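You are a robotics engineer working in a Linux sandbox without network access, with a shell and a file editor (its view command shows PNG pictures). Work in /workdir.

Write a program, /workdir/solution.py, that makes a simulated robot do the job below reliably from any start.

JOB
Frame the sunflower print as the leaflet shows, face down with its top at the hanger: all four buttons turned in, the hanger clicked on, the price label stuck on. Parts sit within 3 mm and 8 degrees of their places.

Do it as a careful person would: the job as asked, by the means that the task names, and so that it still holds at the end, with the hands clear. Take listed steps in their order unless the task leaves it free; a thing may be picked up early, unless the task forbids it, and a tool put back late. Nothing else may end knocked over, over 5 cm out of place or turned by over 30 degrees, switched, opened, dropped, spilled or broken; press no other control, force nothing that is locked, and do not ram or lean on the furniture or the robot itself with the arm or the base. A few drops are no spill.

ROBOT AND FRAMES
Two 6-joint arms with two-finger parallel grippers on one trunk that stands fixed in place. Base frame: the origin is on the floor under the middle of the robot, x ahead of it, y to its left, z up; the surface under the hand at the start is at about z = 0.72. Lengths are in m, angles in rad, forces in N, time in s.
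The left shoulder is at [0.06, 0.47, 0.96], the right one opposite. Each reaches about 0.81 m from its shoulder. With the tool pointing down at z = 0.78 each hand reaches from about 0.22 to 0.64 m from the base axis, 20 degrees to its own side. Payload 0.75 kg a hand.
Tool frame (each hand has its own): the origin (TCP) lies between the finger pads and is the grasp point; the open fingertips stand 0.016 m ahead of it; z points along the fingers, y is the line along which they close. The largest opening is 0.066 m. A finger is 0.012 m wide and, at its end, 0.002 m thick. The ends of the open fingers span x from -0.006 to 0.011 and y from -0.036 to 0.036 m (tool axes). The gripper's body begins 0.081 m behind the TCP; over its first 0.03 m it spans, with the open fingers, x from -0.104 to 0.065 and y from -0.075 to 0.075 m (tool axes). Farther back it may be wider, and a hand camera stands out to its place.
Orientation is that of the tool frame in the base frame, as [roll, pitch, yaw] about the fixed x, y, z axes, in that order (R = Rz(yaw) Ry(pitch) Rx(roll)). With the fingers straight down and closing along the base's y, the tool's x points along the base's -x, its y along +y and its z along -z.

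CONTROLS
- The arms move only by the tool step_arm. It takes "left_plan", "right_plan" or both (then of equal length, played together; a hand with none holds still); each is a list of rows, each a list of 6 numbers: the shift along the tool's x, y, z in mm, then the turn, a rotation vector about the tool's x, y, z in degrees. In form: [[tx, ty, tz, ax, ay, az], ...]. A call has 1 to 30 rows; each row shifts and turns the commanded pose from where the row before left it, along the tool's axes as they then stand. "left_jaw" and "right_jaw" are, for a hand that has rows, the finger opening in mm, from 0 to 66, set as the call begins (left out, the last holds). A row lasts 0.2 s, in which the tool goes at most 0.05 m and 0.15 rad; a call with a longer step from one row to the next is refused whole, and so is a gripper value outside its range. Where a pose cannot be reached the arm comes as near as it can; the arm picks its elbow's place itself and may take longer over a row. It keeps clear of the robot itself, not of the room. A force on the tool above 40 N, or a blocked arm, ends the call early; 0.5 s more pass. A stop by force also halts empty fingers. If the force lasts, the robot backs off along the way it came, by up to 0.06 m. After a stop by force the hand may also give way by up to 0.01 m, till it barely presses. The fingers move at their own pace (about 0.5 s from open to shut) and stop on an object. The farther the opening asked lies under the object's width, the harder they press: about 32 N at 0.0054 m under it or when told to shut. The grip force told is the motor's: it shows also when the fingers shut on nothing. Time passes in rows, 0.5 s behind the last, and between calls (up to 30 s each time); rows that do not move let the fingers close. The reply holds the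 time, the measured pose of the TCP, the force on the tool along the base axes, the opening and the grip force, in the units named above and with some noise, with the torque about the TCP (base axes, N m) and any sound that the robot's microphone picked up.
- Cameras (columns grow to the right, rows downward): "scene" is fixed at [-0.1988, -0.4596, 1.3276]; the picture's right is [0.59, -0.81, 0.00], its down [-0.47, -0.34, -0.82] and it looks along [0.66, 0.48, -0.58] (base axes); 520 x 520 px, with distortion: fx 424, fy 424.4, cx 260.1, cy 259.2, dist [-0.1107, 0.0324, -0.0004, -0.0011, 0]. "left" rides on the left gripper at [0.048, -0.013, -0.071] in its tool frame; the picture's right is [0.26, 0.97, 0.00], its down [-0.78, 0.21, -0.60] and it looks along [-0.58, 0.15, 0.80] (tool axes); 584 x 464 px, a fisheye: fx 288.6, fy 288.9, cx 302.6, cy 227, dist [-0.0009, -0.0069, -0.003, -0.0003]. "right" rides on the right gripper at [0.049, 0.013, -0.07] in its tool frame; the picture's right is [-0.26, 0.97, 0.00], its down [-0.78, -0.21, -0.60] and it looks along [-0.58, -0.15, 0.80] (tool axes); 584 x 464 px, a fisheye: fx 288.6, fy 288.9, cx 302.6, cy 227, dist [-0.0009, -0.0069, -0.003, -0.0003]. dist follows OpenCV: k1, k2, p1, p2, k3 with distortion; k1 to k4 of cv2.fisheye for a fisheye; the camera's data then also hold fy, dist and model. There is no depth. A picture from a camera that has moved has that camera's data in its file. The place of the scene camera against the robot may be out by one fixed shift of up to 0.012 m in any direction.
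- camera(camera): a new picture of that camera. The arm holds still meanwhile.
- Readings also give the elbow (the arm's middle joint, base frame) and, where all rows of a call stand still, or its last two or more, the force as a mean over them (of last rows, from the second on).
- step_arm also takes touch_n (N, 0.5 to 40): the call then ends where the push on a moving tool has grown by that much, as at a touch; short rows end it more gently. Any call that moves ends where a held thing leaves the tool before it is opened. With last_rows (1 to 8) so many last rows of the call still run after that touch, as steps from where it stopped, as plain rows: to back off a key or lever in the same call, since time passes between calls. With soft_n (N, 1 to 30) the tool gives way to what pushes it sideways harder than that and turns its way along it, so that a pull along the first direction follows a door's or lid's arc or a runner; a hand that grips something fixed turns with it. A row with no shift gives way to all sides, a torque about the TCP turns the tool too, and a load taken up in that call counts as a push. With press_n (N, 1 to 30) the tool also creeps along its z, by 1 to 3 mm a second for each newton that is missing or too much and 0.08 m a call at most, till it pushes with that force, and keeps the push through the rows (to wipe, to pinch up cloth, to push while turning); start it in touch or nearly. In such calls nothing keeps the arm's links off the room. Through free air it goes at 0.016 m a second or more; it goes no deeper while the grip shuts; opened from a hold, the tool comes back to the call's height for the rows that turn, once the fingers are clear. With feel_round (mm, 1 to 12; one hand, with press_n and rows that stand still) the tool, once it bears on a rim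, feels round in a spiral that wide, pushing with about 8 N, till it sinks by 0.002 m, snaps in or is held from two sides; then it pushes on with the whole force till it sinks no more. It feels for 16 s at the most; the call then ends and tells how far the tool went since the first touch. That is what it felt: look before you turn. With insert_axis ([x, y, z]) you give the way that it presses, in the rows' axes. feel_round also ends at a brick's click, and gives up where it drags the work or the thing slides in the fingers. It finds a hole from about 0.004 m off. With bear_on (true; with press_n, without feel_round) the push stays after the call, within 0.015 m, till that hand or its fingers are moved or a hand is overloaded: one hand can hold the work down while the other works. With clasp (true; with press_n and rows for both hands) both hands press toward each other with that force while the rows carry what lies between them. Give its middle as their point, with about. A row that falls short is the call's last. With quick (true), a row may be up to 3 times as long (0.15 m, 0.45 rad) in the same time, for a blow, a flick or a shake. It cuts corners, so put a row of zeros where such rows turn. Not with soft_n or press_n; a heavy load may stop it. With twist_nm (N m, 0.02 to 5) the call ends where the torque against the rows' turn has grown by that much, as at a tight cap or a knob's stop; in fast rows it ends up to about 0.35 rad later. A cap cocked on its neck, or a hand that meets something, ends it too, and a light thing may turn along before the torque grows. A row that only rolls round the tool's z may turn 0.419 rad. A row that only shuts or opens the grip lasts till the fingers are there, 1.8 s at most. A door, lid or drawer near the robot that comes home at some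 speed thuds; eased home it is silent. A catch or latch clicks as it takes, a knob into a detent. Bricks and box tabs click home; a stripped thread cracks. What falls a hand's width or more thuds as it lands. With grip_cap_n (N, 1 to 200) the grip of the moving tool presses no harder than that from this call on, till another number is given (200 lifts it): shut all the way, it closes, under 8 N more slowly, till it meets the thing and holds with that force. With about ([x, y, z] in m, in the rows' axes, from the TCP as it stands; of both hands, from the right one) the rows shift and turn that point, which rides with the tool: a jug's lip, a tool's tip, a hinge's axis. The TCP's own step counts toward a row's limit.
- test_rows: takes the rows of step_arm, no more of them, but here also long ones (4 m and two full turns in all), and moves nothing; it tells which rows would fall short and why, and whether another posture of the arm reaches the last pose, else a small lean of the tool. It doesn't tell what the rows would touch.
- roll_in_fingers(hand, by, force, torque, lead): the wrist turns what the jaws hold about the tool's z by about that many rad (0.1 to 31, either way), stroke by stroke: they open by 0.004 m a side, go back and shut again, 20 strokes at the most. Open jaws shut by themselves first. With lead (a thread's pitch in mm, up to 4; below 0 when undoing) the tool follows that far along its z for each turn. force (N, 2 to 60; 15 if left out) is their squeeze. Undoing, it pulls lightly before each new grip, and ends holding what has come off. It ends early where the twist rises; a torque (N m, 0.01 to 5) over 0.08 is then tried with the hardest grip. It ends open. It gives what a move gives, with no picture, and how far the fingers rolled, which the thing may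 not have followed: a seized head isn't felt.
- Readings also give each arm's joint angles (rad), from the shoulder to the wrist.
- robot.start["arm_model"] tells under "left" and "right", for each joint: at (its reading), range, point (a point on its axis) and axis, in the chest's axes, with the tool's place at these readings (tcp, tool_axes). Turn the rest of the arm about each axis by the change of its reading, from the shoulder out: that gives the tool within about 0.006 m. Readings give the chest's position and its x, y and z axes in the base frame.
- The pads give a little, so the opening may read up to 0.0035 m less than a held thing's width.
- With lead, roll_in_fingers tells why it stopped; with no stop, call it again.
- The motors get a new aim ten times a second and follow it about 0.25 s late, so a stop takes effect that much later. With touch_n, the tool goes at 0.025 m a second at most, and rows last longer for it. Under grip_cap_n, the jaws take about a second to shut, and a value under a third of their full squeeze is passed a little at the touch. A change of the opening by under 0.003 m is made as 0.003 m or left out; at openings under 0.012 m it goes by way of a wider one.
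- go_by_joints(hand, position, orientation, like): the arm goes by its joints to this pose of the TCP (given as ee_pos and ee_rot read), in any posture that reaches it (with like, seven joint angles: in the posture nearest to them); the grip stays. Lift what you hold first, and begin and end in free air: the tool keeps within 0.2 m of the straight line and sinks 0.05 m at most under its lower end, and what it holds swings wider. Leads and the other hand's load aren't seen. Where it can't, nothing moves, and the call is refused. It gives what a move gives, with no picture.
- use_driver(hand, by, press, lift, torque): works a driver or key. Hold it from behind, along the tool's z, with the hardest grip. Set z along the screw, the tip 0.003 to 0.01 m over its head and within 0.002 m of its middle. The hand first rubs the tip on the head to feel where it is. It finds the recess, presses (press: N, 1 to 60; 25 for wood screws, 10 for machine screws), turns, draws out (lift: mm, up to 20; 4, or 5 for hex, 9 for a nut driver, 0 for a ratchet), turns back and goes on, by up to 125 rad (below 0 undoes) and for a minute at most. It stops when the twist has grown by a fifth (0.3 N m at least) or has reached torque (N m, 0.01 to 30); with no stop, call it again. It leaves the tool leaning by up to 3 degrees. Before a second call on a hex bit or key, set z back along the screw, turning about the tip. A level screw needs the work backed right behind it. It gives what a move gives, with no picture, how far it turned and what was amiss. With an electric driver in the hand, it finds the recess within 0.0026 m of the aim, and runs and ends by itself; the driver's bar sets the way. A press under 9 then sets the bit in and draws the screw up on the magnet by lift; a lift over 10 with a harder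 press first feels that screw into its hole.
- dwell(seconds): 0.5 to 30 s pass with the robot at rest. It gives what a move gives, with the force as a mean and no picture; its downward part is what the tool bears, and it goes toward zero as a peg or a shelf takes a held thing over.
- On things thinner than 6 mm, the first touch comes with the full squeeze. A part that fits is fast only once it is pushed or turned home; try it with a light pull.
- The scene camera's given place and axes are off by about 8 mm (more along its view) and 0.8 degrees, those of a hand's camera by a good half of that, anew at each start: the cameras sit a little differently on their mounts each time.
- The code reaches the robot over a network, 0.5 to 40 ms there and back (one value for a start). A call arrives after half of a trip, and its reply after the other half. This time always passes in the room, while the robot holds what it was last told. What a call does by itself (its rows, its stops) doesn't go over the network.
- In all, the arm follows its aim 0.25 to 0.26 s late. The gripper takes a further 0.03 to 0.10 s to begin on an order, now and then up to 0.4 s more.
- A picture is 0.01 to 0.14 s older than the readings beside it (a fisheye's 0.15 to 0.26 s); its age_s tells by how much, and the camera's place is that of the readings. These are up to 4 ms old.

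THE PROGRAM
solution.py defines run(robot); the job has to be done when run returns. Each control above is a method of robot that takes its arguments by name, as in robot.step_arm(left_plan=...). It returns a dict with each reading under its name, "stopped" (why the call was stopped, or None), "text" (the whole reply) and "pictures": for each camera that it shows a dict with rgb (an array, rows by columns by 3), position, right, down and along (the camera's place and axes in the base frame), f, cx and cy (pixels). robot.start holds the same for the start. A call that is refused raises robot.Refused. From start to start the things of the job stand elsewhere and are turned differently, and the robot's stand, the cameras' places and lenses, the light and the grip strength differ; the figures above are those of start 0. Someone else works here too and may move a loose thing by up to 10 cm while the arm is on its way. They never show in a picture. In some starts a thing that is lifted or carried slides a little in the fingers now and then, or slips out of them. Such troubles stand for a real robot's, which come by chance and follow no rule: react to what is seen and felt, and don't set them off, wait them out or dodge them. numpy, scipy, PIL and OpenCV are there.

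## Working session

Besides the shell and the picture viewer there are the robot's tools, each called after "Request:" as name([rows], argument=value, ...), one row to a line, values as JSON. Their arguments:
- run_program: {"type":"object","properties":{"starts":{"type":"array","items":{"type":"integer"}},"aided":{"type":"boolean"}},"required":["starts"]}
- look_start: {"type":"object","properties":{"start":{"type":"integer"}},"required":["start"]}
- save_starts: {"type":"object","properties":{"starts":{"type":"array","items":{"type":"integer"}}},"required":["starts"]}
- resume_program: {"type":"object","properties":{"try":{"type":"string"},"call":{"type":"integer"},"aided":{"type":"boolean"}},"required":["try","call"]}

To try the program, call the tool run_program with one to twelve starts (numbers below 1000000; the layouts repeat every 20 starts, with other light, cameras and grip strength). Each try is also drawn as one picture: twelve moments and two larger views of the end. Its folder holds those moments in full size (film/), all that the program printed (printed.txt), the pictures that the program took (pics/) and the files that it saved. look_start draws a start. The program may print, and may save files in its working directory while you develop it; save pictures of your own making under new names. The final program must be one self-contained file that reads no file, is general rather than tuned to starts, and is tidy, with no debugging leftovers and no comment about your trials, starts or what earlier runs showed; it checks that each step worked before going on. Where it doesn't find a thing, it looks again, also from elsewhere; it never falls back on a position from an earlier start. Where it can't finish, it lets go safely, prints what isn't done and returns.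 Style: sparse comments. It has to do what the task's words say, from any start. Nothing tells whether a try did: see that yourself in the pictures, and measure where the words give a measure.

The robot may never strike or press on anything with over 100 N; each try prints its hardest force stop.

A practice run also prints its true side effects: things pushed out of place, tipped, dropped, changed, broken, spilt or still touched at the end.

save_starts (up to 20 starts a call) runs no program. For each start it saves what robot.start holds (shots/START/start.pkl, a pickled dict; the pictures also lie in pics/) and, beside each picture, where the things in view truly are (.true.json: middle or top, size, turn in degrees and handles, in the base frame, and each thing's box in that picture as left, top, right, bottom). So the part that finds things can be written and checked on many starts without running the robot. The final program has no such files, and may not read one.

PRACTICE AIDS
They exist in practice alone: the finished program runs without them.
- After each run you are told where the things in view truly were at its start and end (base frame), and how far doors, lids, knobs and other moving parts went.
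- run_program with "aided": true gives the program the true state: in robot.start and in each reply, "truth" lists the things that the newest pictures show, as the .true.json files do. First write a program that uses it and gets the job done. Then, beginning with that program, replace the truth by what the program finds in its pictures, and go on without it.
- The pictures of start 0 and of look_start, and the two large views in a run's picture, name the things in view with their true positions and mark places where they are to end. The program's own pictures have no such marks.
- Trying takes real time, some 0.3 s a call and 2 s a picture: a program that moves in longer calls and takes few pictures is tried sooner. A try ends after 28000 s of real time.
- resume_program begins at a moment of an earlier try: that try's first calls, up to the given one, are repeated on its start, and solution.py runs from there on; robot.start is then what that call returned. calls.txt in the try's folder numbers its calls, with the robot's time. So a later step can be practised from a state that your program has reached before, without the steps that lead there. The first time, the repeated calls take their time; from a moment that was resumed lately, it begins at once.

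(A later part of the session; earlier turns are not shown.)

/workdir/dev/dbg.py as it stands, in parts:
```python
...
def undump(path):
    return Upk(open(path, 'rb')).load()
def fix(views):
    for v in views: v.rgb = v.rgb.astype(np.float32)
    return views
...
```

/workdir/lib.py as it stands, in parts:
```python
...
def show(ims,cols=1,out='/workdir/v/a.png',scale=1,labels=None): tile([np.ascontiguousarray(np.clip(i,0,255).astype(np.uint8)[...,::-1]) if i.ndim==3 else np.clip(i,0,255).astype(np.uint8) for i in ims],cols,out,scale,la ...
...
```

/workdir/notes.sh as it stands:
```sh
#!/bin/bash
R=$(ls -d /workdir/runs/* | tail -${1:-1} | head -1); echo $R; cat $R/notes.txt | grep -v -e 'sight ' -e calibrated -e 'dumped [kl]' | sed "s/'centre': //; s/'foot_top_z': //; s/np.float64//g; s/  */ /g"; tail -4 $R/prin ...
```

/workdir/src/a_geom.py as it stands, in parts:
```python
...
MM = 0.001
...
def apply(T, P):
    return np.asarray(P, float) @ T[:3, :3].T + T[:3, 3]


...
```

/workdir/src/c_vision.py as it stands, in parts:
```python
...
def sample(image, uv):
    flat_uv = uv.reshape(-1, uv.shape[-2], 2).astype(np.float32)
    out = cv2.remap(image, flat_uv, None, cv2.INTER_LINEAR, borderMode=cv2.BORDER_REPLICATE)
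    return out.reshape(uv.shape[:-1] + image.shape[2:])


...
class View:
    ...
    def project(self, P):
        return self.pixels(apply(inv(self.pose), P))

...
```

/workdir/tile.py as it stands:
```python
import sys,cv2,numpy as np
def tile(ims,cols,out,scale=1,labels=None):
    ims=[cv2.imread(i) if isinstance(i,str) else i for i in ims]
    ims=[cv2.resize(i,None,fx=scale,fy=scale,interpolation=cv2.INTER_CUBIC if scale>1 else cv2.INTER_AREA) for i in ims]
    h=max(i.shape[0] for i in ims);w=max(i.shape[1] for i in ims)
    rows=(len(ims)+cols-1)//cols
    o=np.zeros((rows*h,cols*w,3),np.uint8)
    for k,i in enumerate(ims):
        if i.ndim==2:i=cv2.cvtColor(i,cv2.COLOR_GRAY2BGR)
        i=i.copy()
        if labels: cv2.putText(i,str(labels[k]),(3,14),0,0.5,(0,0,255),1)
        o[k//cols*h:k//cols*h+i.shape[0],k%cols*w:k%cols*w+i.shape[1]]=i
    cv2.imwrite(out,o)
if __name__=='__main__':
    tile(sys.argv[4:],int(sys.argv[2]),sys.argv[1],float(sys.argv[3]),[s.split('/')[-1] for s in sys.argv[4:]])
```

Request:
run_program(starts=[7,14,2], aided=true)

```text
start 7: the program ran to its end; ended at 472 s after 240 calls; force stops 0; side effects: none; picture: runs/021_start7/film.png
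truly, at the start (base frame, m): picture frame middle [0.476, 0.002, 0.728], turned -82.0 degrees; glass pane middle [0.496, 0.304, 0.802], turned -83.0 degrees; window mat middle [0.516, -0.334, 0.802], turned -114.0 degrees; sunflower print middle [0.634, 0.315, 0.802], turned -107.0 degrees; backing board middle [0.732, -0.311, 0.802], turned -99.0 degrees; price label middle [0.31, -0.364, 0.795], turned -81.0 degrees; picture hanger middle [0.311, 0.279, 0.725], turned -180.0 degrees; left turn button middle [0.47, 0.062, 0.741], turned to 0.0 degrees (shut 0.0, open 90.0); hanger block middle [0.39, 0.24, 0.729], turned -90.0 degrees; top turn button middle [0.398, -0.061, 0.741], turned to 0.0 degrees (shut 0.0, open 90.0); bottom turn button middle [0.558, 0.033, 0.741], turned to 0.0 degrees (shut 0.0, open 90.0); right turn button middle [0.482, -0.058, 0.741], turned to 0.0 degrees (shut 0.0, open 90.0); label feeder middle [0.355, -0.357, 0.757], turned -81.0 degrees; sheet holder middle [0.497, 0.304, 0.731], turned -83.0 degrees; sheet holder middle [0.515, -0.333, 0.731], turned -114.0 degrees; sheet holder middle [0.635, 0.314, 0.731], turned -107.0 degrees
truly, at the end (base frame, m): picture frame middle [0.432, 0.002, 0.728], turned -90.0 degrees; window mat middle [0.431, 0.003, 0.729], turned -90.0 degrees; sunflower print middle [0.429, 0.002, 0.734], turned -90.0 degrees; backing board middle [0.436, 0.013, 0.743], turned -100.0 degrees; price label middle [0.31, -0.364, 0.795], turned -81.0 degrees; picture hanger middle [0.311, 0.279, 0.725], turned -180.0 degrees; label feeder middle [0.355, -0.357, 0.757], turned -81.0 degrees; hanger block middle [0.39, 0.24, 0.729], turned -90.0 degrees; sheet holder middle [0.498, 0.305, 0.731], turned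 -83.0 degrees; sheet holder middle [0.515, -0.335, 0.731], turned -115.0 degrees; top turn button middle [0.346, -0.049, 0.741], turned to 0.0 degrees (shut 0.0, open 90.0); right turn button middle [0.429, -0.058, 0.741], turned to 0.0 degrees (shut 0.0, open 90.0); left turn button middle [0.434, 0.063, 0.741], turned to 0.0 degrees (shut 0.0, open 90.0); sheet holder middle [0.635, 0.314, 0.731], turned -108.0 degrees
truly, parts that move: left turn button turns from 0 (shut) to 90 (open) degrees: 0 at the start, 0 to 0 on the way, 0 at the end; top turn button turns from 0 (shut) to 90 (open) degrees: 0 at the start, 0 to 0 on the way, 0 at the end; bottom turn button turns from 0 (shut) to 90 (open) degrees: 0 at the start, 0 to 0 on the way, 0 at the end; right turn button turns from 0 (shut) to 90 (open) degrees: 0 at the start, 0 to 0 on the way, 0 at the end

start 14: the program ran to its end; ended at 459 s after 200 calls; force stops 0; side effects: none; picture: runs/021_start14/film.png
truly, at the start (base frame, m): picture frame middle [0.465, 0.079, 0.728], turned -122.0 degrees; glass pane middle [0.513, 0.316, 0.802], turned -81.0 degrees; window mat middle [0.535, -0.262, 0.802], turned -93.0 degrees; sunflower print middle [0.685, 0.36, 0.802], turned -79.0 degrees; backing board middle [0.715, -0.259, 0.802], turned -103.0 degrees; price label middle [0.349, -0.265, 0.795], turned -121.0 degrees; picture hanger middle [0.334, 0.241, 0.725], turned 89.0 degrees; top turn button middle [0.365, 0.08, 0.741], turned to 0.0 degrees (shut 0.0, open 90.0); right turn button middle [0.431, 0.029, 0.741], turned to 0.0 degrees (shut 0.0, open 90.0); left turn button middle [0.499, 0.13, 0.741], turned to 0.0 degrees (shut 0.0, open 90.0); bottom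 turn button middle [0.548, 0.051, 0.741], turned to 0.0 degrees (shut 0.0, open 90.0); hanger block middle [0.39, 0.34, 0.729], turned -90.0 degrees; sheet holder middle [0.515, 0.316, 0.731], turned -81.0 degrees
truly, at the end (base frame, m): picture frame middle [0.43, 0.003, 0.728], turned -92.0 degrees; window mat middle [0.43, 0.003, 0.729], turned -92.0 degrees; sunflower print middle [0.428, 0.003, 0.734], turned -92.0 degrees; backing board middle [0.429, 0.011, 0.739], turned -97.0 degrees; price label middle [0.349, -0.265, 0.795], turned -121.0 degrees; picture hanger middle [0.334, 0.241, 0.725], turned 89.0 degrees; label feeder middle [0.388, -0.288, 0.757], turned -121.0 degrees; hanger block middle [0.39, 0.34, 0.729], turned -90.0 degrees; sheet holder middle [0.514, 0.316, 0.731], turned -80.0 degrees; sheet holder middle [0.533, -0.262, 0.731], turned -93.0 degrees; top turn button middle [0.343, -0.046, 0.741], turned to 0.0 degrees (shut 0.0, open 90.0); left turn button middle [0.434, 0.064, 0.741], turned to 0.0 degrees (shut 0.0, open 90.0); right turn button middle [0.426, -0.057, 0.741], turned to 0.0 degrees (shut 0.0, open 90.0)
truly, parts that move: top turn button turns from 0 (shut) to 90 (open) degrees: 0 at the start, 0 to 0 on the way, 0 at the end; right turn button turns from 0 (shut) to 90 (open) degrees: 0 at the start, 0 to 0 on the way, 0 at the end; left turn button turns from 0 (shut) to 90 (open) degrees: 0 at the start, 0 to 0 on the way, 0 at the end; bottom turn button turns from 0 (shut) to 90 (open) degrees: 0 at the start, 0 to 0 on the way, 0 at the end

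start 2: the program ran to its end; ended at 454 s after 207 calls; force stops 0; side effects: none; picture: runs/021_start2/film.png
truly, at the start (base frame, m): picture frame middle [0.43, -0.023, 0.728], turned -78.0 degrees; glass pane middle [0.439, 0.343, 0.802], turned -82.0 degrees; window mat middle [0.5, -0.309, 0.802], turned -88.0 degrees; sunflower print middle [0.567, 0.312, 0.802], turned -60.0 degrees; backing board middle [0.592, -0.295, 0.802], turned -85.0 degrees; price label middle [0.321, -0.341, 0.795], turned -110.0 degrees; picture hanger middle [0.301, 0.182, 0.725], turned 14.0 degrees; label feeder middle [0.364, -0.357, 0.757], turned -110.0 degrees; sheet holder middle [0.498, -0.309, 0.731], turned -88.0 degrees; sheet holder middle [0.592, -0.295, 0.731], turned -85.0 degrees; left turn button middle [0.42, 0.037, 0.741], turned to 0.0 degrees (shut 0.0, open 90.0); top turn button middle [0.357, -0.091, 0.741], turned to 0.0 degrees (shut 0.0, open 90.0); bottom turn button middle [0.51, 0.014, 0.741], turned to 0.0 degrees (shut 0.0, open 90.0); right turn button middle [0.441, -0.083, 0.741], turned to 0.0 degrees (shut 0.0, open 90.0); hanger block middle [0.34, 0.29, 0.729], turned -90.0 degrees; sheet holder middle [0.44, 0.344, 0.731], turned -82.0 degrees
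truly, at the end (base frame, m): picture frame middle [0.427, 0.0, 0.728], turned -90.0 degrees; window mat middle [0.427, 0.0, 0.729], turned -91.0 degrees; sunflower print middle [0.425, 0.0, 0.734], turned -91.0 degrees; backing board middle [0.426, 0.0, 0.736], turned -91.0 degrees; price label middle [0.321, -0.341, 0.795], turned -110.0 degrees; picture hanger middle [0.301, 0.182, 0.725], turned 14.0 degrees; label feeder middle [0.364, -0.357, 0.757], turned -110.0 degrees; hanger block middle [0.34, 0.29, 0.729], turned -90.0 degrees; sheet holder middle [0.438, 0.344, 0.731], turned -80.0 degrees; sheet holder middle [0.497, -0.309, 0.731], turned -88.0 degrees; sheet holder middle [0.566, 0.313, 0.731], turned -60.0 degrees; sheet holder middle [0.594, -0.295, 0.731], turned -84.0 degrees; top turn button middle [0.34, -0.051, 0.741], turned to 0.0 degrees (shut 0.0, open 90.0); right turn button middle [0.424, -0.061, 0.741], turned to 0.0 degrees (shut 0.0, open 90.0); left turn button middle [0.429, 0.061, 0.741], turned to 0.0 degrees (shut 0.0, open 90.0)
truly, parts that move: left turn button turns from 0 (shut) to 90 (open) degrees: 0 at the start, 0 to 0 on the way, 0 at the end; top turn button turns from 0 (shut) to 90 (open) degrees: 0 at the start, 0 to 0 on the way, 0 at the end; bottom turn button turns from 0 (shut) to 90 (open) degrees: 0 at the start, 0 to 0 on the way, 0 at the end; right turn button turns from 0 (shut) to 90 (open) degrees: 0 at the start, 0 to 0 on the way, 0 at the end
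```

```bash
cd /workdir; for k in 3 2 1; do ./notes.sh $k | grep -v -e settle -e 'gap' -e ' at ' -e above -e dumped -e plan -e watch -e stock; done
```

```text
/workdir/runs/021_start14
[14 38s] fingers 1.000 [ 2.3206 -2.9595 10.2495 1.5775 1.2078 1.6037]
[32 89s] fingers 1.000 [-2.1947 0.5279 11.4202 2.2127 -0.3113 -0.6546]
[40 111s] move frame left 0.344
[42 120s] 0.939
[44 122s] 0.566
[45 124s] 0.024
[46 127s] [-0.6287 -0.7204 0.5021 2.3832 -4.744 -0.4795]
[52 141s] find glass pane [(0.96), (0.96)] [0.5187 0.314 0.8017] -80.626
[52 141s] truth glass pane {[0.513, 0.316, 0.802], 'yaw': -81.0, 'tilt': 89, [0.726, 0.878]}
[58 154s] holder [0.514, 0.316, 0.731] -80.000 0
[58 154s] truth glass pane {[0.513, 0.317, 0.835], 'yaw': -80.0, 'tilt': 89, [0.758, 0.911]}
[85 207s] inspect [0.96 0.18] [[-1.3, -5.5, 21.2], [-1.4, -2.6, 19.2], [2.9, -2.5, 14.3], [3.0, -5.4, 16.2]]
[85 207s] truth glass pane {[0.413, 0.0, 0.726], 'yaw': -92.0, 'tilt': 0, [0.725, 0.727]}
[85 207s] truth picture frame {[0.413, 0.0, 0.728], 'yaw': -92.0, 'tilt': 0, [0.72, 0.736]}
[87 212s] find window mat [(0.83), (0.83)] [ 0.54 -0.2628 0.8043] -93.609
[87 212s] truth window mat {[0.535, -0.262, 0.802], 'yaw': -93.0, 'tilt': 91, [0.726, 0.878]}
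[92 224s] holder [0.533, -0.262, 0.731] -93.000 0
[92 224s] truth window mat {[0.538, -0.261, 0.835], 'yaw': -93.0, 'tilt': 93, [0.759, 0.911]}
[120 284s] inspect [0.99 0.86] [[0.6, 0.0, 1.1], [0.6, -0.2, 1.5], [0.3, -0.2, 1.4], [0.3, 0.0, 1.0]]
[120 284s] truth window mat {[0.418, 0.004, 0.729], 'yaw': -91.0, 'tilt': 0, [0.727, 0.73]}
[120 284s] truth picture frame {[0.418, 0.004, 0.728], 'yaw': -91.0, 'tilt': 0, [0.72, 0.736]}
[122 289s] find sunflower print [(1.0), (1.0)] [0.69 0.3585 0.8015] -78.864
[122 289s] truth sunflower print {[0.685, 0.36, 0.802], 'yaw': -79.0, 'tilt': 89, [0.726, 0.878]}
[132 308s] holder [0.681, 0.356, 0.747] -81.000 14
[132 308s] truth sunflower print {[0.667, 0.356, 0.837], 'yaw': -79.0, 'tilt': 81, [0.762, 0.912]}
[156 360s] inspect [0.87 0.97] [[0.5, -0.9, 0.4], [0.5, -1.7, 0.9], [-0.7, -1.6, 7.4], [-0.7, -0.8, 6.9]]
[156 360s] truth sunflower print {[0.423, -0.001, 0.734], 'yaw': -92.0, 'tilt': 2, [0.73, 0.738]}
[156 360s] truth picture frame {[0.424, -0.001, 0.728], 'yaw': -91.0, 'tilt': 0, [0.72, 0.736]}
[158 366s] find backing board [(0.95), (0.95)] [ 0.7186 -0.2596 0.8047] -104.163
[158 366s] truth backing board {[0.715, -0.259, 0.802], 'yaw': -103.0, 'tilt': 90, [0.726, 0.878]}
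[166 383s] holder [0.705, -0.255, 0.748] -101.000 15
[166 383s] truth backing board {[0.683, -0.252, 0.834], 'yaw': -103.0, 'tilt': 75, [0.76, 0.908]}
[198 451s] inspect [0.9 0.45] [[0.1, 3.3, 12.9], [-1.0, -5.9, 1.6], [-14.1, -5.2, 6.9], [-13.0, 3.9, 18.2]]
[198 451s] truth backing board {[0.429, 0.011, 0.739], 'yaw': -97.0, 'tilt': 2, [0.735, 0.743]}
[198 451s] truth picture frame {[0.43, 0.003, 0.728], 'yaw': -92.0, 'tilt': 0, [0.72, 0.736]}
/workdir/runs/021_start2
[13 33s] fingers 1.000 [-2.2008 -4.0949 5.9267 -1.521 0.5339 -3.6578]
[30 79s] fingers 1.000 [ 1.5699 -2.0342 -3.9069 0.7261 -0.9388 5.1211]
[37 99s] move frame right 0.380
[48 120s] 1.281
[50 123s] 0.880
[51 124s] 0.024
[52 126s] [ 1.1848 0.3937 2.3637 -1.0567 -2.7551 -0.449 ]
[59 145s] find glass pane [(0.88), (0.89)] [0.4447 0.3396 0.8047] -79.867
[59 145s] truth glass pane {[0.439, 0.343, 0.802], 'yaw': -82.0, 'tilt': 89, [0.726, 0.878]}
[68 161s] holder [0.438, 0.344, 0.731] -80.000 0
[68 161s] truth glass pane {[0.435, 0.343, 0.835], 'yaw': -80.0, 'tilt': 88, [0.759, 0.911]}
[98 219s] inspect [0.97 0.61] [[0.3, -0.1, 0.7], [0.3, -0.3, 1.1], [-0.1, -0.3, 0.4], [-0.1, -0.1, 0.1]]
[98 219s] truth glass pane {[0.41, 0.007, 0.726], 'yaw': -91.0, 'tilt': 0, [0.725, 0.727]}
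[98 219s] truth picture frame {[0.41, 0.007, 0.728], 'yaw': -91.0, 'tilt': 0, [0.72, 0.736]}
[100 224s] find window mat [(0.89), (0.89)] [ 0.5028 -0.3126 0.803 ] -87.988
[100 224s] truth window mat {[0.5, -0.309, 0.802], 'yaw': -88.0, 'tilt': 91, [0.726, 0.878]}
[105 237s] holder [0.497, -0.309, 0.731] -88.000 0
[105 237s] truth window mat {[0.498, -0.309, 0.835], 'yaw': -88.0, 'tilt': 91, [0.759, 0.911]}
[128 294s] inspect [0.99 0.87] [[0.6, 0.3, 1.5], [0.6, -0.2, 1.3], [-0.0, -0.2, 1.1], [-0.0, 0.3, 1.3]]
[128 294s] truth window mat {[0.414, 0.005, 0.729], 'yaw': -91.0, 'tilt': 0, [0.727, 0.73]}
[128 294s] truth picture frame {[0.414, 0.005, 0.728], 'yaw': -91.0, 'tilt': 0, [0.72, 0.736]}
[130 299s] find sunflower print [(1.0), (1.0)] [0.5737 0.3091 0.8038] -59.806
[130 299s] truth sunflower print {[0.567, 0.312, 0.802], 'yaw': -60.0, 'tilt': 89, [0.726, 0.878]}
[138 313s] holder [0.566, 0.313, 0.731] -60.000 0
[138 313s] truth sunflower print {[0.565, 0.312, 0.834], 'yaw': -60.0, 'tilt': 89, [0.758, 0.91]}
[164 362s] inspect [0.87 0.92] [[0.5, -1.0, 0.5], [0.5, -1.8, 0.3], [-0.6, -1.6, 6.7], [-0.6, -0.9, 6.8]]
[164 362s] truth sunflower print {[0.418, 0.002, 0.734], 'yaw': -91.0, 'tilt': 2, [0.73, 0.738]}
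[164 362s] truth picture frame {[0.419, 0.002, 0.728], 'yaw': -91.0, 'tilt': 0, [0.72, 0.736]}
[166 366s] find backing board [(0.94), (0.94)] [ 0.5981 -0.2975 0.8011] -84.296
[166 366s] truth backing board {[0.592, -0.295, 0.802], 'yaw': -85.0, 'tilt': 90, [0.726, 0.878]}
[172 380s] holder [0.594, -0.295, 0.731] -84.000 0
[172 380s] truth backing board {[0.593, -0.295, 0.835], 'yaw': -84.0, 'tilt': 90, [0.759, 0.911]}
[205 447s] inspect [0.96 0.48] [[-0.1, 1.1, 2.0], [-0.1, 0.8, 1.9], [-0.4, 1.6, 17.5], [-0.4, 1.9, 17.7]]
[205 447s] truth backing board {[0.426, 0.0, 0.736], 'yaw': -91.0, 'tilt': 2, [0.732, 0.741]}
[205 447s] truth picture frame {[0.427, 0.0, 0.728], 'yaw': -90.0, 'tilt': 0, [0.72, 0.736]}
/workdir/runs/021_start7
[13 32s] fingers 0.883 [-2.7057 -5.8748 -2.1719 0.9335 -0.7444 -7.2303]
[30 79s] fingers 1.000 [ 0.2172 6.576 -1.277 0.2938 0.7511 -2.5989]
[37 99s] move frame right 0.247
[43 116s] 0.382
[45 118s] 0.847
[46 119s] 0.023
[47 122s] [-0.9923 0.2101 0.2936 0.0356 -0.7513 3.5099]
[54 140s] find glass pane [(0.93), (0.93)] [0.4995 0.303 0.8015] -83.115
[54 140s] truth glass pane {[0.496, 0.304, 0.802], 'yaw': -83.0, 'tilt': 89, [0.726, 0.878]}
[65 157s] holder [0.498, 0.305, 0.731] -83.000 0
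[65 157s] truth glass pane {[0.496, 0.306, 0.833], 'yaw': -83.0, 'tilt': 89, [0.757, 0.909]}
[96 213s] inspect [0.98 0.25] [[7.0, 6.0, 9.8], [7.0, 4.3, 10.3], [4.6, 4.4, 7.5], [4.6, 6.0, 7.1]]
[96 213s] truth glass pane {[0.417, 0.007, 0.726], 'yaw': -90.0, 'tilt': 0, [0.725, 0.727]}
[96 213s] truth picture frame {[0.417, 0.007, 0.728], 'yaw': -90.0, 'tilt': 0, [0.72, 0.736]}
[98 217s] find window mat [(0.68), (0.67)] [ 0.5193 -0.334 0.8019] -115.024
[98 217s] truth window mat {[0.516, -0.334, 0.802], 'yaw': -114.0, 'tilt': 91, [0.726, 0.878]}
[100 220s] find window mat [(0.75), (0.75)] [ 0.5217 -0.3352 0.7997] -115.231
[100 220s] truth window mat {[0.516, -0.334, 0.802], 'yaw': -114.0, 'tilt': 91, [0.726, 0.878]}
[106 233s] holder [0.515, -0.335, 0.731] -115.000 0
[106 233s] truth window mat {[0.52, -0.336, 0.832], 'yaw': -115.0, 'tilt': 93, [0.755, 0.908]}
[131 293s] inspect [0.97 0.87] [[0.8, 0.2, 1.2], [0.8, -0.4, 1.6], [-0.2, -0.4, 1.5], [-0.2, 0.2, 1.0]]
[131 293s] truth window mat {[0.42, 0.006, 0.729], 'yaw': -90.0, 'tilt': 0, [0.727, 0.73]}
[131 293s] truth picture frame {[0.42, 0.006, 0.728], 'yaw': -90.0, 'tilt': 0, [0.72, 0.736]}
[133 298s] find sunflower print [(1.0), (1.0)] [0.6388 0.3131 0.8018] -107.916
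[133 298s] truth sunflower print {[0.634, 0.315, 0.802], 'yaw': -107.0, 'tilt': 89, [0.726, 0.878]}
[145 318s] holder [0.635, 0.314, 0.731] -108.000 0
[145 318s] truth sunflower print {[0.627, 0.318, 0.843], 'yaw': -108.0, 'tilt': 85, [0.767, 0.919]}
[174 356s] STOPPED stopped in row 4 (left hand): the held thing left the tool; the commanded pose is now the measured one
[180 374s] inspect [0.89 0.88] [[0.3, -1.9, -0.5], [0.3, -1.7, 0.8], [0.4, -1.5, 7.8], [0.4, -1.7, 6.5]]
[180 374s] truth sunflower print {[0.425, 0.002, 0.734], 'yaw': -91.0, 'tilt': 2, [0.73, 0.738]}
[180 374s] truth picture frame {[0.427, 0.003, 0.728], 'yaw': -91.0, 'tilt': 0, [0.72, 0.736]}
[182 380s] find backing board [(0.98), (0.98)] [ 0.7346 -0.3105 0.8027] -100.126
[182 380s] truth backing board {[0.732, -0.311, 0.802], 'yaw': -99.0, 'tilt': 90, [0.726, 0.878]}
[200 405s] holder [0.722, -0.312, 0.746] -103.000 14
[200 405s] truth backing board {[0.699, -0.306, 0.831], 'yaw': -100.0, 'tilt': 74, [0.757, 0.904]}
[238 465s] inspect [0.9 0.58] [[2.2, 11.8, 14.7], [0.0, -4.2, 1.0], [-23.3, -2.3, 6.1], [-21.1, 13.7, 19.8]]
[238 465s] truth backing board {[0.436, 0.013, 0.743], 'yaw': -100.0, 'tilt': 8, [0.732, 0.755]}
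[238 465s] truth picture frame {[0.432, 0.002, 0.728], 'yaw': -90.0, 'tilt': 0, [0.72, 0.736]}
```

```bash
cd /workdir && python - <<'E'
from lib import *
ims=[]
for run,idx in (('021_start7',(10,11)),('021_start14',(10,11)),('021_start2',(46,47,34,35))):
    K=undump(f'runs/{run}/kept.pkl'); fix([k[0] for k in K]); print(len(K))
    for i in idx:
        v,t,_=K[i]; f=t[0]
        xs,ys=np.meshgrid(np.arange(-70,70,.33),np.arange(95,-100,-.33))
        ims.append(np.clip(sample(v.rgb,v.project(apply(f.pose,np.stack([xs,ys,xs*0+16],-1)*MM))),0,255))
show(ims,4)
E
```

```text
49
48
48
```

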